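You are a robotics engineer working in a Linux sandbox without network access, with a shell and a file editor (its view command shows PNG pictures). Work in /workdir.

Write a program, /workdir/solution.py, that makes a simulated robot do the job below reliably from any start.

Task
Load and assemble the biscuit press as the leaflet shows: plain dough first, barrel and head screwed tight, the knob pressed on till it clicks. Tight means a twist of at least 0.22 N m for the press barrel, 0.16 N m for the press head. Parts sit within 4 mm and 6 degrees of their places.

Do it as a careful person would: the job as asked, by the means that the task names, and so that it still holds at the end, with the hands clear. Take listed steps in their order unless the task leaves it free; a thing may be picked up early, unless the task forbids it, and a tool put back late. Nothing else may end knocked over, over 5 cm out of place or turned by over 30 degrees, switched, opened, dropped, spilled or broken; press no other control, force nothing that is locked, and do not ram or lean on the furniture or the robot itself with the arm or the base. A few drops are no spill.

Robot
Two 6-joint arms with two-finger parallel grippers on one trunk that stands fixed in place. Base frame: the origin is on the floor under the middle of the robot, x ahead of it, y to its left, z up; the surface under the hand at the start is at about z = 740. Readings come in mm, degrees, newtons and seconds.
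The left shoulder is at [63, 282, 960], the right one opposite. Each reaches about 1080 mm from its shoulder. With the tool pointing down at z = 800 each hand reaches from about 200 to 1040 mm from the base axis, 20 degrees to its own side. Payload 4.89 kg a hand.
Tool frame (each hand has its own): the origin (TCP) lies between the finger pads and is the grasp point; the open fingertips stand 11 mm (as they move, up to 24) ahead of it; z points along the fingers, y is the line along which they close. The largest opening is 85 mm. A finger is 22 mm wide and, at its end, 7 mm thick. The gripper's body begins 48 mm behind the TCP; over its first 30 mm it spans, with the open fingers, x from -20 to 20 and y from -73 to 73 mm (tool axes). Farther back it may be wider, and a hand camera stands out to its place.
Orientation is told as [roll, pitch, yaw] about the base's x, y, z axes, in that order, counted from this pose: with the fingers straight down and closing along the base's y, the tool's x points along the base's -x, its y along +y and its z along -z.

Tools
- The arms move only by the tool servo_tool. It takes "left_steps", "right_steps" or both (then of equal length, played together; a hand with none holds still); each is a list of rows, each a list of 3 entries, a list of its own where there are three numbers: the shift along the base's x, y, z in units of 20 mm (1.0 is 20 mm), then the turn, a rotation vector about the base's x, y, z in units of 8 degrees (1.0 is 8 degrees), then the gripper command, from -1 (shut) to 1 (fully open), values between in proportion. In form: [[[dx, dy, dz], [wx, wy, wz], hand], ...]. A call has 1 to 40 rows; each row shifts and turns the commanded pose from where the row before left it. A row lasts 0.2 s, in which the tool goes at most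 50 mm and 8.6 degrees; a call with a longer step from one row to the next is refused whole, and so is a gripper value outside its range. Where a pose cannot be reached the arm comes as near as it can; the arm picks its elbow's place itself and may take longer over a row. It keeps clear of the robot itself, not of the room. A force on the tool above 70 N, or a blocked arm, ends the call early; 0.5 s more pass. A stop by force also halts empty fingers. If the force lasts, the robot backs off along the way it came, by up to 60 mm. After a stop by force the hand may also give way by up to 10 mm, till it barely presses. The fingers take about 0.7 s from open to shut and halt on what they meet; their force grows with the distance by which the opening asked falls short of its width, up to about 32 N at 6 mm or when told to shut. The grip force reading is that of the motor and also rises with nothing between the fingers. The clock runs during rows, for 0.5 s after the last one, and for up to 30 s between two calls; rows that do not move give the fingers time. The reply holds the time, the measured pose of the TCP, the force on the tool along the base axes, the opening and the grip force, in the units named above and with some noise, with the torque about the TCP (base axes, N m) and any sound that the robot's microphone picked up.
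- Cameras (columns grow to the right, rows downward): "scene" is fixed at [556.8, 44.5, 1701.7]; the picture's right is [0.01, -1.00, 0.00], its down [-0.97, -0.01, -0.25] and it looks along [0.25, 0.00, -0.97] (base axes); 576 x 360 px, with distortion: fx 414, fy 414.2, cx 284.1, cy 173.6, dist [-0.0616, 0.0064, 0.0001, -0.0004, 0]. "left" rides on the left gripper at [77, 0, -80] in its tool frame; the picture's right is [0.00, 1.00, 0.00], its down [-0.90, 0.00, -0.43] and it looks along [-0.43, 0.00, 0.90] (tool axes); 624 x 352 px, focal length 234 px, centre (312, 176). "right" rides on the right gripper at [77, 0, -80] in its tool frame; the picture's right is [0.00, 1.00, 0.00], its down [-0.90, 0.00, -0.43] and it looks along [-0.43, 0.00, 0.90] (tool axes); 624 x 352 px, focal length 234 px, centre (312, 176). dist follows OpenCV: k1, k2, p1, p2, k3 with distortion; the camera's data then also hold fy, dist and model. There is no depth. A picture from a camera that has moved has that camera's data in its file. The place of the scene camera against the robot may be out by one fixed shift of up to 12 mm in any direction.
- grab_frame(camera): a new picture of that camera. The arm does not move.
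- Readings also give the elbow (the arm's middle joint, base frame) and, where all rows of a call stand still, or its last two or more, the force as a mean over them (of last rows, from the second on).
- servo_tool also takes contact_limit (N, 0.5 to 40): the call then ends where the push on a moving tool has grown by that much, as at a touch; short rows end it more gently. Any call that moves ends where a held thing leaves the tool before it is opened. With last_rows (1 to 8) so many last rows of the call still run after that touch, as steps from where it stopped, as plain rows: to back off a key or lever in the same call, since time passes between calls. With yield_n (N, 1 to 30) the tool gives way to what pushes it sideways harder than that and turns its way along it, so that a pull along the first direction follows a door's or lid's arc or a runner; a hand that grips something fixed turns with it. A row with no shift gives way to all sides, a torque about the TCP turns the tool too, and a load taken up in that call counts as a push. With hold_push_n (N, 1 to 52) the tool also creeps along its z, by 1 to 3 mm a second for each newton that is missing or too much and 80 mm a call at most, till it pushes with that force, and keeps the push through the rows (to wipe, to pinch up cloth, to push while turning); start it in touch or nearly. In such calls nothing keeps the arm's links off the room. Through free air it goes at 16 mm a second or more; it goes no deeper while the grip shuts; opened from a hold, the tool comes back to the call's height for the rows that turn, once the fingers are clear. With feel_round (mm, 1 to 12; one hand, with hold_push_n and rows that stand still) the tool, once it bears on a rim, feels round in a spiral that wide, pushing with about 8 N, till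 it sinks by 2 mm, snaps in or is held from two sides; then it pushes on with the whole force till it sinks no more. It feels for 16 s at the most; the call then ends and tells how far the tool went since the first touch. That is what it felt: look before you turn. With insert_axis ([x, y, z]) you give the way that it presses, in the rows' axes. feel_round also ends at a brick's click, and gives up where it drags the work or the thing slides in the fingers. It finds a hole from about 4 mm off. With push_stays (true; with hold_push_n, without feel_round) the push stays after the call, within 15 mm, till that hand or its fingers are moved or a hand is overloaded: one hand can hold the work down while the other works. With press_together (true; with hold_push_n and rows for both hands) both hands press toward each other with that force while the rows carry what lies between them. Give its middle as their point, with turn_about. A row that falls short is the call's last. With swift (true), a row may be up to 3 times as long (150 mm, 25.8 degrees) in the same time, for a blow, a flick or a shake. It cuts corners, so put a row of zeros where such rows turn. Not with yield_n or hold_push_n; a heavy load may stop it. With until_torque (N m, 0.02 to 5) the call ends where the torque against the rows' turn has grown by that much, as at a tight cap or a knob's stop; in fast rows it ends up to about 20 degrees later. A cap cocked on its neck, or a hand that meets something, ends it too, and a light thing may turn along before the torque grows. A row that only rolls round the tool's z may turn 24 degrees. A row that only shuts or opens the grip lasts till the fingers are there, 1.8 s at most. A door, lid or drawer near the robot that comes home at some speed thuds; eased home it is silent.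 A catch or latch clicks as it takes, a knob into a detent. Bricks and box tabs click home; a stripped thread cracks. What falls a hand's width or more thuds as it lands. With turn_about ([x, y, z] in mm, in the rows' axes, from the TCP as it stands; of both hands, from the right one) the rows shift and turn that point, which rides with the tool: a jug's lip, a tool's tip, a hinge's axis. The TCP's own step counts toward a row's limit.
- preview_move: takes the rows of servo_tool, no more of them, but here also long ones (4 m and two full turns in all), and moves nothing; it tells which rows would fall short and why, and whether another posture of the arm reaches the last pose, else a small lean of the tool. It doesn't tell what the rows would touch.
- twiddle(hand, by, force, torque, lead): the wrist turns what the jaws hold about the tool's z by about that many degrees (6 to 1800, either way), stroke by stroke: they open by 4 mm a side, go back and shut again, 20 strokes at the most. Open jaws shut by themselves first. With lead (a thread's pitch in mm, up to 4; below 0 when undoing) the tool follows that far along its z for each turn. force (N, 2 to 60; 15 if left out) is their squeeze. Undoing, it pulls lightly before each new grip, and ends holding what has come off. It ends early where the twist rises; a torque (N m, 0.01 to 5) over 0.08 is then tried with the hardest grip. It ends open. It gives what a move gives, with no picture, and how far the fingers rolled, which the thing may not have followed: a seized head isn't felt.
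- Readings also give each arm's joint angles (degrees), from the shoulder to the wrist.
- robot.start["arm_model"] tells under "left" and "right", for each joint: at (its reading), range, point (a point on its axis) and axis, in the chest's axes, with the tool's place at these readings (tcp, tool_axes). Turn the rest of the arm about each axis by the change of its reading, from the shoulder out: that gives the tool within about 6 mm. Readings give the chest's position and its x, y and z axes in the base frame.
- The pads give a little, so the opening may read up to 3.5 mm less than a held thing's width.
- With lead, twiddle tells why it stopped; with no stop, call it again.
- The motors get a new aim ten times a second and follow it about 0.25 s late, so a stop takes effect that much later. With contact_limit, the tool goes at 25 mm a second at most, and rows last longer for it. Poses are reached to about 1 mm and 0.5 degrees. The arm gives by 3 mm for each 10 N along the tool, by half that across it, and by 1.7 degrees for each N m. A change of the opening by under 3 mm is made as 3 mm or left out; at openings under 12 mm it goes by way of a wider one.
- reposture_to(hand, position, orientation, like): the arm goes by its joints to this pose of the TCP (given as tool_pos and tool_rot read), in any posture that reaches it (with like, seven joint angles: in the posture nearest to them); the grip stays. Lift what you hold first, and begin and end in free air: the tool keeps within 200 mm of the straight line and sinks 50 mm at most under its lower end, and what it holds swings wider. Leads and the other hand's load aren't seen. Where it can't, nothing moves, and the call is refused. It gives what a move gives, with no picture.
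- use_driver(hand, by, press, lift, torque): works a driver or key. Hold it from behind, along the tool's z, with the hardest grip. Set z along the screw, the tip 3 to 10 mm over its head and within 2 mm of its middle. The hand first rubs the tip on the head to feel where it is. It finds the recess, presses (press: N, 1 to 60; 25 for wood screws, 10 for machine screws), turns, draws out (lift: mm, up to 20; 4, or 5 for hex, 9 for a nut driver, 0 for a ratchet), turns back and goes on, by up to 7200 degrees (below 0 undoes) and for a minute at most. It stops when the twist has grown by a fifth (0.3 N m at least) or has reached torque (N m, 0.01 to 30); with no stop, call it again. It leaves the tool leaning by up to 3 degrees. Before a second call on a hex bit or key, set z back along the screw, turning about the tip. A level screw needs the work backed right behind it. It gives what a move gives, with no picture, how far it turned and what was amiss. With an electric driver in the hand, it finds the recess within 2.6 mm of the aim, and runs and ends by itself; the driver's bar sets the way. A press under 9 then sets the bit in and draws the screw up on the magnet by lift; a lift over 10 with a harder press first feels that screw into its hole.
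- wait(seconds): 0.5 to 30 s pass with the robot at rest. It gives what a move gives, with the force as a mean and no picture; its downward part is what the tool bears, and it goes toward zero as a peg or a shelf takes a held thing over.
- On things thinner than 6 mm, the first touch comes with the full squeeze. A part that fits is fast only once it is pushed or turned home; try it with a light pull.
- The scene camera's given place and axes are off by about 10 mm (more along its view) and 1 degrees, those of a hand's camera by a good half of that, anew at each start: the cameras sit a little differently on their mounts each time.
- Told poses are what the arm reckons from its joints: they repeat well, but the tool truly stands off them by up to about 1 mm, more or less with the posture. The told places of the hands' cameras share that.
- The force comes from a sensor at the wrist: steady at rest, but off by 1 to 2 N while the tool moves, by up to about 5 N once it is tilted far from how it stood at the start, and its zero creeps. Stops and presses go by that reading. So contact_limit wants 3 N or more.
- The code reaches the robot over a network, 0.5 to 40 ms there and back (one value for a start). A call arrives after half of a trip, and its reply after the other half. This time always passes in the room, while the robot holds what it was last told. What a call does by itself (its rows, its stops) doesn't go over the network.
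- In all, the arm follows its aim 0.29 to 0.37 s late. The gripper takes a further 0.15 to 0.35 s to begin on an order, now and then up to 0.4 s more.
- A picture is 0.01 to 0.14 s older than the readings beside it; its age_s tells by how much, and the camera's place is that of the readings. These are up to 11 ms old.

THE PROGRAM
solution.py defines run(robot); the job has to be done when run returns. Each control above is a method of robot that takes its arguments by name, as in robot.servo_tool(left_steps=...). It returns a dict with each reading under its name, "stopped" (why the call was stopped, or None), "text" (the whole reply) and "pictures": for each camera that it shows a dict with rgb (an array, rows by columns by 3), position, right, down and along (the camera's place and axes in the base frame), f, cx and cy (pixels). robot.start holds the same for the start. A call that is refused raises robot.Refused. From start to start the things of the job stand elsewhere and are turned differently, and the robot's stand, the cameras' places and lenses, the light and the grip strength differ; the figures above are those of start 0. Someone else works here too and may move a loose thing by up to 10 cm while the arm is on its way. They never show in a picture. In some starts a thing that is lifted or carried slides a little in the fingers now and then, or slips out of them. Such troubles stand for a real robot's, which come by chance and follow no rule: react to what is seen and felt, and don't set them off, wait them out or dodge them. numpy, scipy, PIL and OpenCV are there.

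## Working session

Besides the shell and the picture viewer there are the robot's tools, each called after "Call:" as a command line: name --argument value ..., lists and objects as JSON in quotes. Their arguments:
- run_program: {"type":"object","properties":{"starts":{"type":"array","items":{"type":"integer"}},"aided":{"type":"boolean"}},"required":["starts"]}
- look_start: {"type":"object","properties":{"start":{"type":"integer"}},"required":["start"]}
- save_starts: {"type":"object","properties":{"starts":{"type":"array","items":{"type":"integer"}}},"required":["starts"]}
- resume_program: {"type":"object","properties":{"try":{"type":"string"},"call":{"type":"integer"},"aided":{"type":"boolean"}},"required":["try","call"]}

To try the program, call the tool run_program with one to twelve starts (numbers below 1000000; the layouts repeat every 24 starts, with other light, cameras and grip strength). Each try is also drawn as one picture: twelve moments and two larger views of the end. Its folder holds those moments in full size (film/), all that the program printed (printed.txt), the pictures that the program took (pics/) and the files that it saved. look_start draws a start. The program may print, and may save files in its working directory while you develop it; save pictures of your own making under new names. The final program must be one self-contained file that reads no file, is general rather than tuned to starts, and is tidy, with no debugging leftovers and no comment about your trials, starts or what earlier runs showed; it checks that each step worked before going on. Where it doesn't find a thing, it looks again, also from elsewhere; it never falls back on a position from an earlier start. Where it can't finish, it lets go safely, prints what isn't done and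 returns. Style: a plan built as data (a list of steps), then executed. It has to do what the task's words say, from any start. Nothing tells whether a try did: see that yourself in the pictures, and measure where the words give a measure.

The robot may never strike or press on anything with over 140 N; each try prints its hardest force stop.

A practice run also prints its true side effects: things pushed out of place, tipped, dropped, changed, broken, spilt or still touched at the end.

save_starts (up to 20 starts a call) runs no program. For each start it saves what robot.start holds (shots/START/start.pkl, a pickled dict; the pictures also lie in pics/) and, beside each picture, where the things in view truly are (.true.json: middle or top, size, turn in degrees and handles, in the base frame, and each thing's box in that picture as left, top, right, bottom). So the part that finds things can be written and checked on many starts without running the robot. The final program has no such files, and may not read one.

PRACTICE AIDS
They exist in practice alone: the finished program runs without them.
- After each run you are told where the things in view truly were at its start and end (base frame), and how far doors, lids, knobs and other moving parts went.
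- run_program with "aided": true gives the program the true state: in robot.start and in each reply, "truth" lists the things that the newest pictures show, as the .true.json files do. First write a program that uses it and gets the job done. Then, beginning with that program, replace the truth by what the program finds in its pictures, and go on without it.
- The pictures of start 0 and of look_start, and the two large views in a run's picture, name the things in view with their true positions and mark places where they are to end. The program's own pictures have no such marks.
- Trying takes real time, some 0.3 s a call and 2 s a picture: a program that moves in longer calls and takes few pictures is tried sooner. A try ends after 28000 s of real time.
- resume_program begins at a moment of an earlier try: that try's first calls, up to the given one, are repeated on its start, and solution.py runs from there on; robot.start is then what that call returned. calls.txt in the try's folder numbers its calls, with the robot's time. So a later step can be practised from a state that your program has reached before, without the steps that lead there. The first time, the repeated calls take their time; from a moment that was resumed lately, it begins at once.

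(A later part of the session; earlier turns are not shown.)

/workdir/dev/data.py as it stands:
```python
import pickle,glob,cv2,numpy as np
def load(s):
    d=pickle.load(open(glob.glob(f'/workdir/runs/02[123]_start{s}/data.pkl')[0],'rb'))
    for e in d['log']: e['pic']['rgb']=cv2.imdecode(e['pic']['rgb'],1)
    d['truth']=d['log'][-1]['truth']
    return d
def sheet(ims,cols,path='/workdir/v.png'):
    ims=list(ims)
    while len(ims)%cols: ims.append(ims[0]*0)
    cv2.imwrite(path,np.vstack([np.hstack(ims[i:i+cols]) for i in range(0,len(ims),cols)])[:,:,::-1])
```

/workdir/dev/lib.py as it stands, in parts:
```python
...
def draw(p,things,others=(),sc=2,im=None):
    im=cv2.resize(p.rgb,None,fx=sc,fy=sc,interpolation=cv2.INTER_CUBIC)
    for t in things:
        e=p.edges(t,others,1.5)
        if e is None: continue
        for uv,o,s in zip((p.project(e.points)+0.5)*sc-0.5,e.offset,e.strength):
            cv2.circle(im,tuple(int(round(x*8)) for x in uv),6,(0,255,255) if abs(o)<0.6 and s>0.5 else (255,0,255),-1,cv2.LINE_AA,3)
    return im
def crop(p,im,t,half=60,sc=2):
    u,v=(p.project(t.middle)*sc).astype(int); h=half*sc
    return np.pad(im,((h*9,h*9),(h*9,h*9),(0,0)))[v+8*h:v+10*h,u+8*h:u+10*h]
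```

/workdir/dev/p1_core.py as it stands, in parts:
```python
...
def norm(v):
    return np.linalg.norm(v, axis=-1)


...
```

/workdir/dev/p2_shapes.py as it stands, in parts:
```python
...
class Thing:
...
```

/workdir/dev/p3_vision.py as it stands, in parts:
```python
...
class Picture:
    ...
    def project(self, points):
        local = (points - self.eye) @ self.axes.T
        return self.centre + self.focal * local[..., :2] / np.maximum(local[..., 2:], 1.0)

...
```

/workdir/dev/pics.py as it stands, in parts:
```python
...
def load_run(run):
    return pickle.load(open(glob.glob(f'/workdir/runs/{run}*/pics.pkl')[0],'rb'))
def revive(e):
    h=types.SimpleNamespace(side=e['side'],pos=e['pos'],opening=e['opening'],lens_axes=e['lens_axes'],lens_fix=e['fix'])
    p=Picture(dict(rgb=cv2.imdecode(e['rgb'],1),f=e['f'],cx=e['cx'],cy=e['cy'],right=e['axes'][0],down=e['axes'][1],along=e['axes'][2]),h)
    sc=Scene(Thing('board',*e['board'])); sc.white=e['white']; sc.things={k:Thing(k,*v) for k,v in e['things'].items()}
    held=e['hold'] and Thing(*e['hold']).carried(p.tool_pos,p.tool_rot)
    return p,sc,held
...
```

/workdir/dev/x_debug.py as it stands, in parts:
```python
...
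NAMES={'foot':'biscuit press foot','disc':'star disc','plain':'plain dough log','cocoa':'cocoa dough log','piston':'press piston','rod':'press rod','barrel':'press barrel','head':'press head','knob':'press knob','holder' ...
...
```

```bash
cd /workdir; cat dev/res.py; cat dev/x_res.py; cat dev/lg.sh; cat dev/ed.py; cat dev/pics.py; cat dev/raw.py; ls runs | tail -30
```

```text
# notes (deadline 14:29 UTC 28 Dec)
Leaflet: 1 foot,2 disc,3 barrel(screw),4 plain,5 cocoa,6 piston(boss up),7 head(screw),8 rod,9 knob.
dev/base.py = exploration lib (cat it + run() into solution.py); dev/mont.py montage -> v.png. shots/0..23 saved starts.
board top z=752, table 740. fingertip offset tip(w) in base.py verified. foot loose (2.5N), may be moved freely (no side effect).
foot: 92 dia,27 high, collar dia 64 z+16..27, seat z+16. disc on pedestal (z792-794), grip edges w=45, release w/ tips on rim -> drops in.
barrel 49x100 symmetric; thread starts with bottom at 778, seats at 770, pitch 2.5 (~3.05 turns). running torque .03; foot slips at T=0.0113*(push+3).
pads slip at ~26N axial (grip reading 44). twiddle slow (11 s/120deg). hold_push leaves commanded pose deeper.
layout oddities: knob on side/upside down off board (4,9,12,20,22), piston tilted on edge(16,19), cocoa lying/tilted(16,20); barrel lying in 10 of 24.
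rim-pressing tighten FAILS. Two-hand works (run 012): L holds barrel from top yaw -80, lifts 50; R = rv([75,0,0])@down(-90), grips collar (contact 13 ahead of TCP at collar top-2); torque up to .9 no strip; 2deg=.25Nm.
rows that ONLY roll may be 24deg. 
"""res.py RUN call step [extra.py]: builds solution.py so that it goes on at PLAN[step] from a resumed call (hands empty)."""
import sys,pickle,glob,base64,os,subprocess
run,call,step=sys.argv[1],int(sys.argv[2]),int(sys.argv[3])
d=f'/workdir/runs/{run}'; P=[e for e in pickle.load(open(d+'/pics.pkl','rb'))]
old=[e for e in P if e['n']<=call]; new=[e for e in P if e['n']>call]
st=pickle.load(open(d+'/start.pkl' if os.path.exists(d+'/start.pkl') else f"/workdir/shots/{run.split('start')[1]}/start.pkl",'rb'))
st['pictures']={k:{**p,'rgb':None} for k,p in st['pictures'].items()}; st.pop('truth',None)
e=(new+old[-1:])[0]
S=dict(start=st,things=e['things'],board=e['board'],white=e['white'],site=e.get('site'),tops=e.get('tops'),fix={x['side']:x['fix'] for x in old+new[:1]},axes={x['side']:x['lens_axes'] for x in P})
open('/workdir/dev/x_res.py','w').write(f'''
import base64
S=pickle.loads(base64.b64decode({base64.b64encode(pickle.dumps(S))!r}))
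def resumed(robot):
    now=robot.start; robot=Spy(robot); robot.start=S['start']; c=Crew(robot); D['n']={call}
    pickle.dump(S['start'],open('start.pkl','wb'))
    for h in c.hands: h.take(now); h.asked=h.opening; h.lens_fix=S['fix'][h.side]
    c.scene=Scene(Thing('board',*S['board'])); c.scene.white=S['white']; c.scene.things={{k:Thing(k,*v) for k,v in S['things'].items()}}
    c.site=S['site']; c.scene.tops=S['tops'] or c.scene.tops; c.fitted=list(dict.fromkeys(s.part for s in PLAN[1:{step}])); c.restack()
    return c
def go(c):
    for s in PLAN[{step}:{step}+{os.environ.get("STEPS",99)}]:
        if not carry_out(c,s): break
        print('done',s.words)
def run(robot):
    try: go(resumed(robot))
    except Exception: log(traceback.format_exc()); print(traceback.format_exc()[-600:])
    finally: pickle.dump(D['pics'],open('pics.pkl','wb'))
'''+(open(sys.argv[4]).read() if len(sys.argv)>4 else ''))
subprocess.run(['/workdir/dev/build.sh','x_res.py'])

import base64
S=pickle.loads(base64.b64decode(b'gASVyhoAAAAAAAB9lCiMBXN0YXJ0lH2UKIwHc3RvcHBlZJROjAR0ZXh0lFijAgAAdGltZV9zOiAwLjAKbGVmdF90b29sX3BvczogWzUzNS44LCAxNjQuNywgMTA4OC41XQpsZWZ0X3Rvb2xfcm90OiBbMC4wLCAwLjAsIDAuMF0KbGVmdF9jb250YWN0X2ZvcmNlOiBbMC4wLCAwLjAsIDAuMF0KbGVmdF90b3JxdWU6IFswLjAsIDAuMCwgMC4wXQpsZWZ0X2dyaXBwZXJfd2lkdGg6IDg1LjIKbGVmdF9ncmFzcF9mb3JjZTogMC4wCmxlZnRfam9pbnQgYW5nbGVzOiBbMTMuOCwgNC43LCAwLjAsIDkzLjEsIDk3LjcsIDkwLjAsIDEzLjhdCmxlZnRfZWxib3c6IFs5Mi4xLCA0MDUuMCwgMTM4My43XQpyaWdodF90b29sX3BvczogWzU2MS40LCAtMjUwLjMsIDEwODAuN10KcmlnaHRfdG9vbF9yb3Q6IFswLjAsIDAuMCwgLTAuMV0KcmlnaHRfY29udGFjdF9mb3JjZTogWzAuMCwgMC4wLCAwLjBdCnJpZ2h0X3RvcnF1ZTogWzAuMCwgMC4wLCAwLjBdCnJpZ2h0X2dyaXBwZXJfd2lkdGg6IDg1LjIKcmlnaHRfZ3Jhc3BfZm9yY2U6IDAuMApyaWdodF9qb2ludCBhbmdsZXM6IFs0LjAsIDMuNCwgMC4wLCA5NS42LCA5OS4wLCA5MC4wLCA0LjFdCnJpZ2h0X2VsYm93OiBbODQuMCwgLTQxMC45LCAxMzg0LjBdCmNoZXN0IHBvc2l0aW9uOiBbMC4xLCAwLjAsIDk2MC4zXQpjaGVzdCBheGVzOiBbWzEuMCwgLTAuMDAwNCwgMC4wXSwgWzAuMDAwNCwgMS4wLCAwLjBdLCBbMC4wLCAwLjAsIDEuMF1dlIwGdGltZV9zlEcAAAAAAAAAAIwNbGVmdF90b29sX3Bvc5RdlChHQIC+ZmZmZmZHQGSWZmZmZmZHQJECAAAAAABljA1sZWZ0X3Rvb2xfcm90lF2UKEcAAAAAAAAAAEcAAAAAAAAAAEcAAAAAAAAAAGWMEmxlZnRfY29udGFjdF9mb3JjZZRdlChHAAAAAAAAAABHAAAAAAAAAABHAAAAAAAAAABljAtsZWZ0X3RvcnF1ZZRdlChHAAAAAAAAAABHAAAAAAAAAABHAAAAAAAAAABljBJsZWZ0X2dyaXBwZXJfd2lkdGiUR0BVTMzMzMzNjBBsZWZ0X2dyYXNwX2ZvcmNllEcAAAAAAAAAAIwRbGVmdF9qb2ludCBhbmdsZXOUXZQoR0ArmZmZmZmaR0ASzMzMzMzNR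wAAAAAAAAAAR0BXRmZmZmZmR0BYbMzMzMzNR0BWgAAAAAAAR0ArmZmZmZmaZYwKbGVmdF9lbGJvd5RdlChHQFcGZmZmZmZHQHlQAAAAAABHQJWezMzMzM1ljA5yaWdodF90b29sX3Bvc5RdlChHQIGLMzMzMzNHwG9JmZmZmZpHQJDizMzMzM1ljA5yaWdodF90b29sX3JvdJRdlChHAAAAAAAAAABHAAAAAAAAAABHv7mZmZmZmZpljBNyaWdodF9jb250YWN0X2ZvcmNllF2UKEcAAAAAAAAAAEcAAAAAAAAAAEcAAAAAAAAAAGWMDHJpZ2h0X3RvcnF1ZZRdlChHAAAAAAAAAABHAAAAAAAAAABHAAAAAAAAAABljBNyaWdodF9ncmlwcGVyX3dpZHRolEdAVUzMzMzMzYwRcmlnaHRfZ3Jhc3BfZm9yY2WURwAAAAAAAAAAjBJyaWdodF9qb2ludCBhbmdsZXOUXZQoR0AQAAAAAAAAR0ALMzMzMzMzRwAAAAAAAAAAR0BX5mZmZmZmR0BYwAAAAAAAR0BWgAAAAAAAR0AQZmZmZmZmZYwLcmlnaHRfZWxib3eUXZQoR0BVAAAAAAAAR8B5rmZmZmZmR0CVoAAAAAAAZYwOY2hlc3QgcG9zaXRpb26UXZQoRz+5mZmZmZmaRwAAAAAAAAAAR0COAmZmZmZmZYwKY2hlc3QgYXhlc5RdlChdlChHP/AAAAAAAABHvzo24uscQy1HAAAAAAAAAABlXZQoRz86NuLrHEMtRz/wAAAAAAAARwAAAAAAAAAAZV2UKEcAAAAAAAAAAEcAAAAAAAAAAEc/8AAAAAAAAGVljAhwaWN0dXJlc5R9lCiMBXNjZW5llH2UKIwIcG9zaXRpb26UjBZudW1weS5fY29yZS5tdWx0aWFycmF5lIwMX3JlY29uc3RydWN0lJOUjAVudW1weZSMB25kYXJyYXmUk5RLAIWUQwFilIeUUpQoSwFLA4WUaDKMBWR0eXBllJOUjAJmOJSJiIeUUpQoSwOMATyUTk5OSv////9K/////0sAdJRiiUMYZmZmZmaWfEAzMzMzM5OEwM3MzMzMBpVAlHSUYowFcmlnaHSUaDFoNEsAhZRoNoeUUpQoSwFLA4WUaD6JQxgpyxDHurjtP0dy+Q/pt9e/AAAAAAAAAACUdJRijARkb3dulGgxaDRLAIWUaDaHlFKUKEsBSwOFlGg+iUMYwOyePCzUyr+Rfvs6cM7gv8BbIEHxY+q/lHSUYowFYWxvbmeUaDFoNEsAhZRoNoeUUpQoSwFLA4WUaD6JQxgeFmpN847TP1CNl24Sg+g/f2q8dJMY4r+UdJRijAFmlEdAe9TMzMzMzYwCY3iUR0BxwZmZmZmajAJjeZRHQGWzMzMzMzOMAmZ5lEdAe9mZmZmZmowEZGlzdJRoMWg0SwCFlGg2h5RSlChLAUsFhZRoPolDKNIA3gIJiq+/LUMc6+I2ej8tQxzr4jYaPy1DHOviNjq/AAAAAAAAAACUdJRijAVtb2RlbJSMBnJhZGlhbJSMBWFnZV9zlEc/vrhR64UeuIwDcmdilE51jAVyaWdodJR9lCiMCHBvc2l0aW9ulGgxaDRLAIWUaDaHlFKUKEsBSwOFlGg+iUMYAAAAAABQfkBmZmZmZkZvwJqZmZmZIZJAlHSUYowFcmlnaHSUaDFoNEsAhZRoNoeUUpQoSwFLA4WUaD6JQxgtQxzr4jZKPwAAAAAAAPA/YTJVMCqpM7+UdJRijARkb3dulGgxaDRLAIWUaDaHlFKUKEsBSwOFlGg+iUMYO3DOiNLe7D/8qfHSTWJAv0Ck374OnNs/lHSUYowFYWxvbmeUaDFoNEsAhZRoNoeUUpQoSwFLA4WUaD6JQxhApN++DpzbP2EyVTAqqUO/O3DOiNLe7L+UdJRiaFhHQG1QAAAAAACMAmN4lEdAc4AAAAAAAIwCY3mUR0BmAAAAAAAAjAVhZ2Vfc5RHP7987ZFocrBoZk51jARsZWZ0lH2UKIwIcG9zaXRpb26UaDFoNEsAhZRoNoeUUpQoSwFLA4WUaD6JQxjNzMzMzJx8QAAAAAAAkGRAZmZmZmY+kkCUdJRijAVyaWdodJRoMWg0SwCFlGg2h5RSlChLAUsDhZRoPolDGMe6uI0G8Ea/AAAAAAAA8D/6fmq8dJNYv5R0lGKMBGRvd26UaDFoNEsAhZRoNoeUUpQoSwFLA4WUaD6JQxj/If32deDsP5T2Bl+YTFU/L90kBoGV2z+UdJRijAVhbG9uZ5RoMWg0SwCFlGg2h5RSlChLAUsDhZRoPolDGC/dJAaBlds//Knx0k1iUL//If32deDsv5R0lGJoWEdAbVAAAAAAAIwCY3iUR0BzgAAAAAAAjAJje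ZRHQGYAAAAAAACMBWFnZV9zlEc/udsi0OVgQmhmTnV1jAlhcm1fbW9kZWyUfZQoaIh9lCiMAmF0lF2UKEdAK5R64UeuFEdAEqPXCj1wpEcAAAAAAAAAAEdAV0UeuFHrhUdAWG64UeuFH0dAVnzMzMzMzUdAK7MzMzMzM2WMBXJhbmdllF2UKF2UKEfAZUAAAAAAAEdAZUAAAAAAAGVdlChHwFfAAAAAAABHQFwAAAAAAABlXZQoRwAAAAAAAAAARwAAAAAAAAAAZV2UKEdAAAAAAAAAAEdAZIAAAAAAAGVdlChHwFCAAAAAAABHQHEQAAAAAABlXZQoR8BlQAAAAAAAR0BlQAAAAAAAZV2UKEfAZeAAAAAAAEdAZeAAAAAAAGVljAVwb2ludJRdlChdlChHQE4AAAAAAABHQHpAAAAAAABHAAAAAAAAAABlXZQoR0A7GZmZmZmaR0Bx4AAAAAAARwAAAAAAAAAAZV2UKEdAOxmZmZmZmkdAceAAAAAAAEcAAAAAAAAAAGVdlChHQFb5mZmZmZpHQHlQAAAAAABHQHp5mZmZmZplXZQoR0B9UZmZmZmaR0BzhmZmZmZmR0B3LMzMzMzNZV2UKEdAe2zMzMzMzUdAZ6MzMzMzM0dAdyzMzMzMzWVdlChHQIC/MzMzMzNHQGSmZmZmZmZHQHDrMzMzMzNlZYwEYXhpc5RdlChdlChHAAAAAAAAAABHAAAAAAAAAABHv/AAAAAAAABlXZQoRz/OgJ1JUYKqRz/vFBIFvAGjRwAAAAAAAAAAZV2UKEcAAAAAAAAAAEcAAAAAAAAAAEcAAAAAAAAAAGVdlChHP86AnUlRgqpHP+8UEgW8AaNHAAAAAAAAAABlXZQoR7/OgJ1JUYKqR7/vFBIFvAGjRwAAAAAAAAAAZV2UKEc/7xQSBbwBo0e/zoCdSVGCqke/Kjbi6xxDLWVdlChHPzo24uscQy1HP0o24uscQy1HP/AAAAAAAABlZYwGc2xpZGVzlF2UKImJiYmJiYlljAN0Y3CUXZQoR0CAvzMzMzMzR0BkoAAAAAAAR0BgFmZmZmZmZYwJdG9vbF9heGVzlF2UKF2UKEe/8AAAAAAAAEe/UGJN0vGp/Ec/Ojbi6xxDLWVdlChHv1BiTdLxqfxHP/AAAAAAAABHv0o24uscQy1lXZQoR786NuLrHEMtR79KNuLrHEMtR7/wAAAAAAAAZWV1aGd9lChorF2UKEdAEB64UeuFH0dACwo9cKPXCkcAAAAAAAAAAEdAV+hR64UeuEdAWMAAAAAAAEdAVn64UeuFH0dAED1wo9cKPWVorl2UKF2UKEfAZUAAAAAAAEdAZUAAAAAAAGVdlChHwFfAAAAAAABHQFwAAAAAAABlXZQoRwAAAAAAAAAARwAAAAAAAAAAZV2UKEdAAAAAAAAAAEdAZIAAAAAAAGVdlChHwFCAAAAAAABHQHEQAAAAAABlXZQoR8BlQAAAAAAAR0BlQAAAAAAAZV2UKEfAZeAAAAAAAEdAZeAAAAAAAGVlaLddlChdlChHQE4AAAAAAABHwHpAAAAAAABHAAAAAAAAAABlXZQoR0BJJmZmZmZmR8BxpMzMzMzNRwAAAAAAAAAAZV2UKEdASSZmZmZmZkfAcaTMzMzMzUcAAAAAAAAAAGVdlChHQFUgAAAAAABHwHm0zMzMzM1HQHqEzMzMzM1lXZQoR0B9azMzMzMzR8B4AAAAAAAAR0B2rMzMzMzNZV2UKEdAfNzMzMzMzUfAcBTMzMzMzUdAdq5mZmZmZmVdlChHQIGMAAAAAABHwG9JmZmZmZpHQHBszMzMzM1lZWjAXZQoXZQoRwAAAAAAAAAARwAAAAAAAAAARz/wAAAAAAAAZV2UKEe/sgW8AaNuL0c/7+uFHrhR7EcAAAAAAAAAAGVdlChHAAAAAAAAAABHAAAAAAAAAABHAAAAAAAAAABlXZQoR7+yBbwBo24vRz/v64UeuFHsRwAAAAAAAAAAZV2UKEc/sgW8AaNuL0e/7+uFHrhR7EcAAAAAAAAAAGVdlChHv+/rhR64UexHv7IFvAGjbi9HPxo24uscQy1lXZQoR78qNuLrHEMtRz8zqSowVTJhR7/wAAAAAAAAZWVoyV2UKImJiYmJiYllaMtdlChHQIGMAAAAAABHwG9GZmZmZmZHQF4zMzMzMzNlaM1dlChdlChHv/AAAAAAAABHP0BiTdLxqfxHPyo24uscQy1lXZQoRz9AYk3S8an8Rz/wAAAAAAAARz8zqSowVTJhZV2UKEe/Kjbi6xxDLUc/M6kqMFUyYUe/8AAAAAAAAGVldXV1jAZ0aGluZ3OUfZQojARmb290lGgxaDRLAIWUaDaHlFKUKEsBSwOFlGg7jAJmOJSJiIeUUpQoSwNoP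05OTkr/////Sv////9LAHSUYolDGFfbJETwPohArUj6JPBNF8AH9H5QEICHQJR0lGJoMWg0SwCFlGg2h5RSlChLAUsDSwOGlGj7iUNI99o1MWDc7j8yS7AGouzQv+yv73C009S+DNGSBqLs0D+nZykxYNzuP+nZCZPQx/C+z/KVgfLq4j7NvUcq0JztPtm07P///+8/lHSUYoaUjARkaXNjlGgxaDRLAIWUaDaHlFKUKEsBSwOFlGj7iUMYV9skRPA+iECtSPok8E0XwAf0flAQAIhAlHSUYmgxaDRLAIWUaDaHlFKUKEsBSwNLA4aUaPuJQ0gAAAAAAADwPwAAAAAAAAAAAAAAAAAAAAAAAAAAAAAAAAAAAAAAAPA/AAAAAAAAAAAAAAAAAAAAAAAAAAAAAAAAAAAAAAAA8D+UdJRihpSMBmJhcnJlbJRoMWg0SwCFlGg2h5RSlChLAUsDhZRo+4lDGFfbJETwPohArUj6JPBNF8AH9H5QEBCIQJR0lGJoMWg0SwCFlGg2h5RSlChLAUsDSwOGlGj7iUNIAAAAAAAA8D8AAAAAAAAAAAAAAAAAAAAAAAAAAAAAAAAAAAAAAADwPwAAAAAAAAAAAAAAAAAAAAAAAAAAAAAAAAAAAAAAAPA/lHSUYoaUjAVwbGFpbpRoMWg0SwCFlGg2h5RSlChLAUsDhZRo+4lDGFfbJETwPohArUj6JPBNF8AH9H5QEBCIQJR0lGJoMWg0SwCFlGg2h5RSlChLAUsDSwOGlGj7iUNIAAAAAAAA8D8AAAAAAAAAAAAAAAAAAAAAAAAAAAAAAAAAAAAAAADwPwAAAAAAAAAAAAAAAAAAAAAAAAAAAAAAAAAAAAAAAPA/lHSUYoaUjAZob2xkZXKUaDFoNEsAhZRoNoeUUpQoSwFLA4WUaPuJQxi4wfeTAAGKQHW6FS/V22lAHAqkovh/h0CUdJRiaDFoNEsAhZRoNoeUUpQoSwFLA0sDhpRo+4lDSDq4pQCPhm2/XzHTYPL/7z+2u8R1z7D1vmPW6mDy/++/9Ux95o6Gbb988A4do1vjPpSnAf2TM+M+/jYjc7S59T5Svdz////vP5R0lGKGlIwEaGVhZJRoMWg0SwCFlGg2h5RSlChLAUsDhZRo+4lDGJBlfOgWmIxAY+UNiT2nW0CrGrae/H+HQJR0lGJoMWg0SwCFlGg2h5RSlChLAUsDSwOGlGj7iUNIYHCAIiFY4r8y6TjHUTjqv8uGEfSvrOA+UZg8x1E46j/BcnQiIVjiv+UPKRRm6OY+iq9kGSps0r6D5JIDeMvqPsN08////+8/lHSUYoaUjAVjb2NvYZRoMWg0SwCFlGg2h5RSlChLAUsDhZRo+4lDGA0MZ2EIuItAH/WzOMfScMADSKDl4sCHQJR0lGJoMWg0SwCFlGg2h5RSlChLAUsDSwOGlGj7iUNIIf0gHG6dsL8A28AZqa3vP82Y2VpzFcC/JsEXqoyefT8EcJLFwA7Av6/fJg0Rv++/n87JeoPu779BbouzQ7ewvzVqu4yoHFA/lHSUYoaUjARrbm9ilGgxaDRLAIWUaDaHlFKUKEsBSwOFlGj7iUMYq7eFnSbSikDjMydlVO9owNqgCuP9f4dAlHSUYmgxaDRLAIWUaDaHlFKUKEsBSwNLA4aUaPuJQ0iWfnfYb2TlPyt2sN5pzOc/13U9cb4err6CDbDeacznv9eAd9hvZOU/s4gWpwUHwz72lIhcRS/DPpDalRvQeqy+Upf/////7z+UdJRihpSMA3JvZJRoMWg0SwCFlGg2h5RSlChLAUsDhZRo+4lDGIvPh9Y8A4pABXKZubvgZED/EV2w96+HQJR0lGJoMWg0SwCFlGg2h5RSlChLAUsDSwOGlGj7iUNI6GPyw3n67z8kdvRTJb2iv+DNmwEBPWi/0jGX3iS9oj/+HdnygvrvP1jy9pVi0Q6/fMg2vVs9aD86DmOYQvoJv/VXFtH2/+8/lHSUYoaUdYwFYm9hcmSUaDFoNEsAhZRoNoeUUpQoSwFLA4WUaPuJQxjfTcwHkbqIQI5SAFI0ZkdAXiTCifQfh0CUdJRiaDFoNEsAhZRoNoeUUpQoSwFLA0sDhpRo+4lDSOSqGfnw/+8/WBgBMJ0pbj+dZRK9CNRMv0Kzzx2GKW6/7y9FyPH/7z+2nRQ1t3QKPyLlTeuK1Uw/kje3vefBCL/JoIwv///vP5R0lGKGlIwFd2hpdGWUfZQojARsZWZ0lGgxaDRLAIWUaDaHlFKUKEsBSwOFlGg7jAJmNJSJiIeUUpQoSwNoP05OTkr/////Sv////9LAHSUYolDDAAAFEMAgAxDAAAKQ5R0lGKMBXJpZ2h0lGgxaDRLAIWUaDaHlFKUKEsBSwOFlGqNAQAAiUMMAAC2Q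gAAqEIAAKRClHSUYnWMBHNpdGWUTowEdG9wc5ROjANmaXiUfZQoapEBAABoMWg0SwCFlGg2h5RSlChLAUsGhZRo+4lDMHfQi6Zk8Ou/vS25lITx87/ijD2jJ6QhQFu9ALtGjcu/eW08gkwd2T8zBVxJhQqmv5R0lGJqhgEAAGgxaDRLAIWUaDaHlFKUKEsBSwaFlGj7iUMwSU8rnQ1g9T/UshOzH+b5v9C38CVtVvA/cjTszj+ZxT+jC/Rrb0rbv/OnyFC+03I/lHSUYnWMBGF4ZXOUfZQoapEBAABoMWg0SwCFlGg2h5RSlChLAUsDSwOGlGj7iUNIq+QL0//5Tj+BcOm7///vP2EyVTAqqTM/b6mVe9He7L8l+QyiWZtRP0Ck374OnNu/+8vHYRCc279J7gKNqgskPztwzojS3uw/lHSUYmqGAQAAaDFoNEsAhZRoNoeUUpQoSwFLA0sDhpRo+4lDSMe6uI0G8EY/AAAAAAAA8D/6fmq8dJNYP/8h/fZ14Oy/lPYGX5hMVT8v3SQGgZXbvy/dJAaBldu//Knx0k1iUL//If32deDsP5R0lGJ1dS4='))
def resumed(robot):
    now=robot.start; robot=Spy(robot); robot.start=S['start']; c=Crew(robot); D['n']=509
    pickle.dump(S['start'],open('start.pkl','wb'))
    for h in c.hands: h.take(now); h.asked=h.opening; h.lens_fix=S['fix'][h.side]
    c.scene=Scene(Thing('board',*S['board'])); c.scene.white=S['white']; c.scene.things={k:Thing(k,*v) for k,v in S['things'].items()}
    c.site=S['site']; c.scene.tops=S['tops'] or c.scene.tops; c.fitted=list(dict.fromkeys(s.part for s in PLAN[1:5])); c.restack()
    return c
def go(c):
    for s in PLAN[5:5+99]:
        if not carry_out(c,s): break
        print('done',s.words)
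def run(robot):
    try: go(resumed(robot))
    except Exception: log(traceback.format_exc()); print(traceback.format_exc()[-600:])
    finally: pickle.dump(D['pics'],open('pics.pkl','wb'))
def go(c):
    c.relocate(c.inspect('cocoa')); t=c.inspect('cocoa'); print('stood',t.tilt,err(t))
#!/bin/bash
# lg.sh RUN from to : filtered log between call numbers
awk -v a=${2:-0} -v b=${3:-99999} '{n=substr($1,2)+0} n>=a && n<=b' /workdir/runs/$1/log.txt | grep -v "${4:-contact_limit\|hold_push\| {\} }" | cut -c1-${W:-210}
"""usage: from ed import sub; sub(file, old, new)"""
def sub(f,old,new):
    s=open('/workdir/dev/'+f).read()
    assert s.count(old)==1,(f,s.count(old),old[:60])
    open('/workdir/dev/'+f,'w').write(s.replace(old,new))
"""pics.py RUN k[:name] ... -> v.png with the believed edges drawn (name: crop around that thing)"""
from lib import *
import pickle
def load_run(run):
    return pickle.load(open(glob.glob(f'/workdir/runs/{run}*/pics.pkl')[0],'rb'))
def revive(e):
    h=types.SimpleNamespace(side=e['side'],pos=e['pos'],opening=e['opening'],lens_axes=e['lens_axes'],lens_fix=e['fix'])
    p=Picture(dict(rgb=cv2.imdecode(e['rgb'],1),f=e['f'],cx=e['cx'],cy=e['cy'],right=e['axes'][0],down=e['axes'][1],along=e['axes'][2]),h)
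    sc=Scene(Thing('board',*e['board'])); sc.white=e['white']; sc.things={k:Thing(k,*v) for k,v in e['things'].items()}
    held=e['hold'] and Thing(*e['hold']).carried(p.tool_pos,p.tool_rot)
    return p,sc,held
if __name__=='__main__':
    ims=[]; args=sys.argv[1:]
    for a in args:
        if '_' in a: P=load_run(a); continue
        k,*n=a.split(':'); p,sc,held=revive(P[int(k)]); T=sc.others()+([held] if held else [])
        if n:
            t=[t for t in T if t.name==n[0]][0]; im=crop(p,draw(p,T,T,2),t,int(n[1]) if len(n)>1 else 78,2); im=cv2.resize(im,(312,312))
        else: im=cv2.resize(draw(p,T,T,2),(624,352),interpolation=cv2.INTER_AREA)
        im=np.ascontiguousarray(im); cv2.putText(im,k,(4,14),0,0.5,(255,255,0)); ims.append(im)
    sheet(ims,4 if n else 2)
"""raw.py RUN k[:name[:half]] ... -> v.png without overlays"""
from pics import *
ims=[]
for a in sys.argv[1:]:
    if '_' in a: P=load_run(a); continue
    k,*n=a.split(':'); p,sc,held=revive(P[int(k)]); T=sc.others()+([held] if held else [])
    if n:
        t=[t for t in T if t.name==n[0]][0]; im=crop(p,draw(p,[],T,2),t,int(n[1]) if len(n)>1 else 78,2); im=cv2.resize(im,(400,400),interpolation=cv2.INTER_CUBIC)
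    else: im=p.rgb
    im=np.ascontiguousarray(im); cv2.putText(im,k,(4,14),0,0.5,(255,255,0)); ims.append(im)
sheet(ims,4 if n else 2)
038_start7
039_start7
040_start3
041_start7
042_start7
043_start3
044_start7
045_start7
046_start7
047_start0
047_start1
047_start12
047_start16
047_start19
047_start20
047_start22
047_start4
047_start5
047_start6
047_start8
047_start9
048_start16
049_start16
050_start16
051_start16
052_start16
053_start16
054_start16
055_start7
056_start16
```

```bash
cd /workdir; cat dev/dry.py; cat dev/t_det.py; cat dev/lib.py; cat dev/x_t2.py
```

```text
"""dry.py [-v] N ...: kinematic dry run of the planner. N<24 true layout; N>=24 layout N%24 with things shuffled."""
from lib import *
import pickle, traceback, os
from multiprocessing import Pool
cv2.setNumThreads(1)
import lib; G=vars(lib)
if not os.path.exists('layouts.pkl'):
    L={}
    for s in range(96,120):
        d=load(s); st=d['start']
        for p in st['pictures'].values(): p['rgb']=np.zeros((4,4,3),np.uint8)
        L[s%24]=(st,d['truth'])
    pickle.dump(L,open('layouts.pkl','wb'))
LAY=pickle.load(open('layouts.pkl','rb'))
def drop(t,sc):
    pts=t.placed(t.shape.rings).reshape(-1,3); t.nudge(np.array([0,0,(sc.floor(pts)-pts[:,2]).max()]))
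def world(n):
    st,T=LAY[n%24]; W=true_things(T); rng=np.random.default_rng(n); board=W.pop('board'); board.pos[2]=740; sc=Scene(board)
    W['holder'].pos[2]=752; W['holder'].rot=turn(T['beech holder']['yaw']*UP)
    for k,nm in NAMES.items():
        o=T[nm]
        if k!='board' and o['tilt']>3 and k!='barrel':
            t=Thing(k,STILL.copy(),turn((rng.uniform(0,360) if k=='knob' else -90)*UP)@turn([0,o['tilt'],0])); t.nudge(o['centre']-t.middle); drop(t,sc); W[k]=t
    if W['barrel'].tilt>45 and rng.random()<0.5: W['barrel'].flip()
    if n>=24:
        for k in rng.permutation(['foot','barrel','plain','cocoa','piston','head','knob','foot'])[:3]:
            for _ in range(50):
                t=W[k].copy(); t.nudge(heading(rng.uniform(0,360))*rng.uniform(30,100),rng.uniform(0,360)*UP)
                if k not in('foot','head') and n>=120 and rng.random()<0.4:
                    t.nudge(STILL,swing(t.axis,turn(rng.uniform(0,360)*UP)@turn([0,rng.choice(t.shape.rest_tilts),0])@UP))
                drop(t,sc); pts=t.placed(t.shape.hull)
                if (sc.floor(pts)==752).all() and all(o.distance(np.r_[pts,t.placed(t.shape.skin)]).min()>5 for kk,o in W.items() if kk!=k): W[k]=t; break
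    return st,board,W
class Fake:
    Refused=KeyboardInterrupt
    def __init__(s,st): s.start=st; s.calls=0; s.crew=None; s.worst=(99,''); s.slack=99; s.rows=0
    def servo_tool(s,left_steps=None,right_steps=None,**k):
        h=s.crew.hands[left_steps is None]; pos,rot=h.pos.copy(),h.rot.copy(); s.calls+=1; P=[]; R=[]
        for d,w,g in left_steps or right_steps:
            pos=pos+np.array(d)*20; rot=turn(np.array(w)*8)@rot; P.append(pos); R.append(rot); s.rows+=1
            assert norm(np.array(d))<=2.5 and (norm(np.array(w))<=8.6/8 or (norm(np.array(d))==0 and norm(np.cross(w,rot[:,2]))<0.02 and norm(np.array(w))<=3))
        s.slack=min(s.slack,h.kin.slack(np.array(P),np.array(R)).min())
        if s.slack<-8: raise RuntimeError(f'out of reach {h.side} {pos}')
        o=s.crew.other(h); gap=o.distance(hand_points(round(h.opening))@np.array(R).transpose(0,2,1)+np.array(P)[:,None]).min()
        if gap<s.worst[0]: s.worst=(round(gap),s.step)
        w=(g+1)*42.5; sq=0
        tip=pos+rot[:,2]*(tip_length(40)-3)
        if w<h.opening+0.1:
            for t in [*s.crew.scene.others()]+([h.load] if h.hold else []) if s.crew.scene else []:
                ys=np.arange(-44,44,0.2); pts=(tip-np.array([0,3,6,9])[:,None,None]*rot[:,2]+np.array([0,3])[:,None,None,None]*rot[:,2]+ys[:,None]*rot[:,1]); ins=(t.distance(pts)<0).any((0,1))
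                if ins.any() and w<np.ptp(ys[ins])<h.opening+2: 
                    sq=3
                    if not(t.name in PARTS and PARTS[t.name].soft): w=np.ptp(ys[ins])
        if g==-1 and getattr(s,'steady',None): w=s.steady
        if h.hold and w<h.hold.width: w,sq=(w if h.hold.part.soft else h.hold.width),3
        e=Rotation.from_matrix(rot@FINGERS_DOWN.T).as_euler('xyz',degrees=True); n=h.side+'_'
        return {n+'tool_pos':pos,n+'tool_rot':e,n+'contact_force':STILL,n+'torque':STILL,n+'gripper_width':w,n+'grasp_force':sq,'text':'heard: snap'}
ORIG={k:G[k] for k in('touch_top','screw_on','carry_out','steadying_pose','steadied')}; O={k:getattr(Crew,k) for k in('pick','set_down','__init__')}; feel0=Hand.feel; roll0=Hand.roll
def one(n):
    st,board,W=world(n); rb=Fake(st); out=[]; t0=time.time(); ev=[]; S=dict(sunk=0,flipped=False)
    def init(c,r): O['__init__'](c,r); rb.crew=c
    Crew.__init__=init; Hand.look=lambda h:None; G['adjust']=lambda *a,**k:None
    Crew.find_the_board=lambda c:setattr(c,'scene',Scene(board)); Scene.calibrate=lambda sc,*a:sc.white.update(a=1)
    def search(sc,k,p):
        t=W[k].copy()
        if t.axis@sc.tops.get(k,STILL)<0: t.flip()
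        if k=='barrel': S['flipped']=t.axis@W[k].axis<0
        sc.things[k]=t
    Scene.search=search; Scene.gone=lambda *a:False; Scene.colour_share=lambda *a:1; Scene.match=lambda *a:1; Scene.fit=lambda *a:1; Scene.tinted=lambda *a:True
    Crew.sight_of_load=lambda c,h,p:h.hold.thing; G['sight_press']=lambda *a:None; G['twist']=lambda *a:0.4
    def pick(c,h): ev.append(f'{h.thing.name}:{h.hand.side[0]}{h.lean:.0f}'); O['pick'](c,h)
    def set_down(c,h,*a,**k):
        nm=h.hold.thing.name; O['set_down'](c,h,*a,**k); t=c.scene.things[nm].copy(); drop(t,c.scene)
        if nm=='barrel' and S['flipped']: t.flip()
        W[nm]=t; ev.append(f'>({t.middle[0]:.0f},{t.middle[1]:.0f},{t.tilt:.0f})')
    Crew.pick=pick; Crew.set_down=set_down
    def touch(c,h,nm,*a): ORIG['touch_top'](c,h,nm,*a); return 0
    G['touch_top']=touch
    @contextmanager
    def steady(c,h,p,r,w):
        rb.steady=w; ev.append(f'[{h.side[0]} az{azimuth(r[:,2]):.0f}]')
        with ORIG['steadied'](c,h,p,r,w): rb.steady=None; yield
    G['steadied']=steady
    def feel(h,by,*a,**k):
        c=rb.crew
        if rb.step.startswith('screw') and h.hold and norm((h.load.pos-c.seat('foot'))[:2])<5 and not(h.hold.thing.name=='barrel' and S['flipped']):
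            feel0(h,by+4*UP,*a,**k); S['sunk']=0; return 4
        if h.hold and by[2]<0:
            room=(h.load.placed(h.load.shape.hull)[:,2]-752).min(); by=by*min(1,max(room,0.01)/-by[2])
        return feel0(h,by,*a,**k)
    def roll(h,by,*a,**k):
        r=roll0(h,by,*a,**k)
        if k.get('until_torque'):
            d=min(-by/360*2.5,7.6-S['sunk']); h.pos[2]-=d; S['sunk']+=d
            if S['sunk']>7.55: return False
            h.pos[2]-=0
        return r
    Hand.check_hold=lambda h:None; Hand.feel=feel; Hand.roll=roll; G['GIVE']=0
    def carry(c,s): rb.step=s.words; return ORIG['carry_out'](c,s)
    G['carry_out']=carry
    G['print']=lambda x:None if x.startswith('done') or 'tightened' in x else out.append(x)
    try: run(rb)
    except Exception: out.append(traceback.format_exc()[-500:])
    bad=[o for o in out if 'meets no thread' not in o]
    msgs=[o for o in dict.fromkeys(bad) if not o.startswith('NOT')]
    f=W['foot'].pos
    return f"{n} {'FAIL' if any(o.startswith(('NOT','Trace')) or 'Error' in o for o in out) else 'ok'} picks {sum(':' in e for e in ev)} foot {f[0]:.0f},{f[1]:.0f} {time.time()-t0:.0f}s slack {rb.slack:.0f} hands {rb.worst}", msgs, ' '.join(ev)
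if __name__=='__main__':
    v='-v' in sys.argv; q='-q' in sys.argv; ns=[]
    for a in sys.argv[1:]:
        if a[0]!='-': ns+=list(range(*map(int,a.split(':')))) if ':' in a else [int(a)]
    for head,msgs,ev in Pool(2).imap(one,ns):
        if not q or msgs: sys.stdout.write(head+(' | '+' | '.join(msgs) if msgs else '')+('\n    '+ev if v else '')+'\n'); sys.stdout.flush()
from lib import *
import pickle
from multiprocessing import Pool
cv2.setNumThreads(1)
def one(s):
    d,H=setup(s); out=[]; t0=time.time()
    P=[pic_of(e,H) for e in d['log']]; S=[p for p in P if p.tag=='survey']
    sc=Scene(find_board(S)); sc.calibrate(S,list(H.values()))
    for k in SEARCH_ORDER: sc.search(k,S)
    for k in SEARCH_ORDER:
        o=d['truth'][NAMES[k]]; t=sc.things.get(k)
        if t is None: out.append(f'{s} MISSING {k}'); continue
        e=t.middle-o['centre']; e[2]*=k!='holder'; m=sc.match(t,S)
        if norm(e)>2.5 or abs(t.tilt-o['tilt'])>3.5: out.append(f'{s} OFF {k} {e.round(1)} tilt {t.tilt:.0f}/{o["tilt"]} {m:.2f}')
        if k=='barrel' and o['tilt']>3: out.append(f'{s}   barrel az err {azimuth(t.axis)-o["yaw"]+90:.1f} {m:.2f}')
        SHAPES['dummy']=SHAPES[k]; del sc.things[k]; sc.things['dummy']=Thing('dummy',t.pos,t.rot)
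        G=globals(); G['GOOD_MATCH']=0.0
        if k!='holder': sc.search(k,S)
        G['GOOD_MATCH']=0.3
        f=sc.things.get(k); w=sc.match(f,S) if f else 0
        if w>0.27: out.append(f'{s} FALSE {k} {f.middle.round()} {f.tilt:.0f} {w:.2f}')
        del sc.things['dummy']; sc.things[k]=t
        out.append((k,m,w,norm(e)))
    return out
if __name__=='__main__':
    ss=[int(a) for a in sys.argv[1:]] or range(96,120); A={}
    for out in Pool(2).imap(one,ss):
        for o in out:
            if isinstance(o,str): print(o)
            else: A.setdefault(o[0],[]).append(o[1:])
    for k,v in A.items(): v=np.array(v); print(k.ljust(7),'min',v.min(0).round(2)[:1],'med',np.median(v,0).round(2),'max',v.max(0).round(2)[1:])
import glob,time,sys,types
for f in sorted(glob.glob('/workdir/dev/p[0-9]_*.py')): exec(compile(open(f).read(),f,'exec'))
from data import load,sheet
NAMES={'foot':'biscuit press foot','disc':'star disc','plain':'plain dough log','cocoa':'cocoa dough log','piston':'press piston','rod':'press rod','barrel':'press barrel','head':'press head','knob':'press knob','holder':'beech holder','board':'green prep board'}
def setup(s):
    d=load(s); robot=types.SimpleNamespace(start=d['start'])
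    hands={k:Hand(robot,k) for k in('left','right')}
    return d,hands
def pic_of(e,hands):
    h=hands[e['side']]; h.opening=e['opening']; h.pos=e['pos']; p=Picture(e['pic'],h); p.tag=e['tag']; return p
def true_things(T):
    out={}
    for k,n in NAMES.items():
        o=T.get(n)
        if not o: continue
        c=np.array(o['centre']); R=np.eye(3)
        if k=='holder': R=turn(o['yaw']*UP)
        if k=='board': R=turn((o['yaw']+90)*UP)
        if o['tilt']>3:
            if k!='barrel': continue
            R=turn(o['yaw']*UP)@turn([90,0,0]); t=Thing(k,c-R[:,2]*50,R)
        else: t=Thing(k,at_height(c,o['foot_top_z'][0]),R)
        out[k]=t
    return out
def draw(p,things,others=(),sc=2,im=None):
    im=cv2.resize(p.rgb,None,fx=sc,fy=sc,interpolation=cv2.INTER_CUBIC)
    for t in things:
        e=p.edges(t,others,1.5)
        if e is None: continue
        for uv,o,s in zip((p.project(e.points)+0.5)*sc-0.5,e.offset,e.strength):
            cv2.circle(im,tuple(int(round(x*8)) for x in uv),6,(0,255,255) if abs(o)<0.6 and s>0.5 else (255,0,255),-1,cv2.LINE_AA,3)
    return im
def crop(p,im,t,half=60,sc=2):
    u,v=(p.project(t.middle)*sc).astype(int); h=half*sc
    return np.pad(im,((h*9,h*9),(h*9,h*9),(0,0)))[v+8*h:v+10*h,u+8*h:u+10*h]
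def go(c):
    c.relocate(c.inspect('cocoa')); t=c.inspect('cocoa'); print('stood',t.tilt,err(t))
```

```bash
cd /workdir/dev; grep -h "search piston\|search cocoa" ../runs/047_start19/log.txt ../runs/047_start16/log.txt ../runs/047_start20/log.txt | cut -c1-170 | head -24
cat > t_tilt.py <<'E'
from pics import *
ims=[]
for run,k in (('047_start19','piston'),('047_start16','piston'),('047_start16','cocoa'),('047_start20','cocoa')):
    P=load_run(run); o=[e['truth'][NAMES[k]] for e in P[:22] if NAMES[k] in e['truth']][-1]; print(run,k,{a:o[a] for a in ('centre','tilt','yaw')},P[9]['board'][0].round())
    t=Thing(k,np.array(o['centre'])-[0,0,13]); c=[]
    for i,e in enumerate(P[:22]):
        p,sc,_=revive(e); u=p.project(t.middle)
        if 20<u[0]<604 and 20<u[1]<332 and p.open[int(u[1]),int(u[0])]: c.append((norm(p.eye-t.middle),i,p))
    for _,i,p in sorted(c,key=lambda x:x[0])[:5]:
        im=cv2.resize(crop(p,draw(p,[],[],2),t,45,2),(250,250),interpolation=cv2.INTER_CUBIC); im=np.ascontiguousarray(im); cv2.putText(im,str(i),(4,14),0,0.5,(255,0,0)); ims.append(im)
    while len(ims)%5: ims.append(ims[-1]*0)
sheet(ims,5)
E
python t_tilt.py
```

```text
[43 t60] search piston [0] 10 MISSING 2.7s
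[61 t98] search piston [0] 15 MISSING 4.4s
[86 t136] search piston [0] 21 MISSING 8.2s
[396 t587] search cocoa [57] 2 [969.0, 75.0, 770.0] err [0.6, -0.1, 0.5] tilt 0.0/0 m=0.79 0.6s
[482 t698] search piston [64] 10 MISSING 3.8s
[504 t736] search piston [64] 15 MISSING 6.0s
[530 t774] search piston [64] 21 MISSING 7.9s
[576 t845] search piston [85] 10 MISSING 3.9s
[594 t876] search piston [85] 15 MISSING 6.1s
[619 t914] search piston [85] 21 MISSING 8.2s
[665 t985] search piston [106] 10 MISSING 5.0s
[683 t1017] search piston [106] 15 MISSING 6.1s
[709 t1056] search piston [106] 21 MISSING 9.5s
[756 t1129] search piston [127] 10 MISSING 4.2s
[774 t1162] search piston [127] 15 MISSING 6.5s
[800 t1202] search piston [127] 21 MISSING 7.5s
[42 t59] search piston [0] 10 MISSING 2.5s
[60 t100] search piston [0] 15 MISSING 4.7s
[86 t138] search piston [0] 21 MISSING 8.1s
[400 t597] search cocoa [63] 2 [884.0, -300.0, 760.0] err [-1.0, -0.9, 0.9] tilt 90.2/93 m=0.55 0.7s
[460 t688] search piston [66] 10 MISSING 3.5s
[479 t720] search piston [66] 15 MISSING 6.2s
[504 t757] search piston [66] 21 MISSING 8.3s
[513 t779] search cocoa [87] 2 [884.0, -287.0, 760.0] err [-0.3, -0.4, 1.0] tilt 90.4/93 m=0.48 1.3s
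047_start19 piston {'centre': [751.0, -317.0, 760.0], 'tilt': 27, 'yaw': -109.0} [856.   6. 740.]
047_start16 piston {'centre': [757.0, -266.0, 760.0], 'tilt': 27, 'yaw': -120.0} [790.  48. 740.]
047_start16 cocoa {'centre': [885.0, -299.0, 759.0], 'tilt': 93, 'yaw': -160.0} [790.  48. 740.]
047_start20 cocoa {'centre': [737.0, -300.0, 764.0], 'tilt': 27, 'yaw': -55.0} [837.  16. 740.]
```

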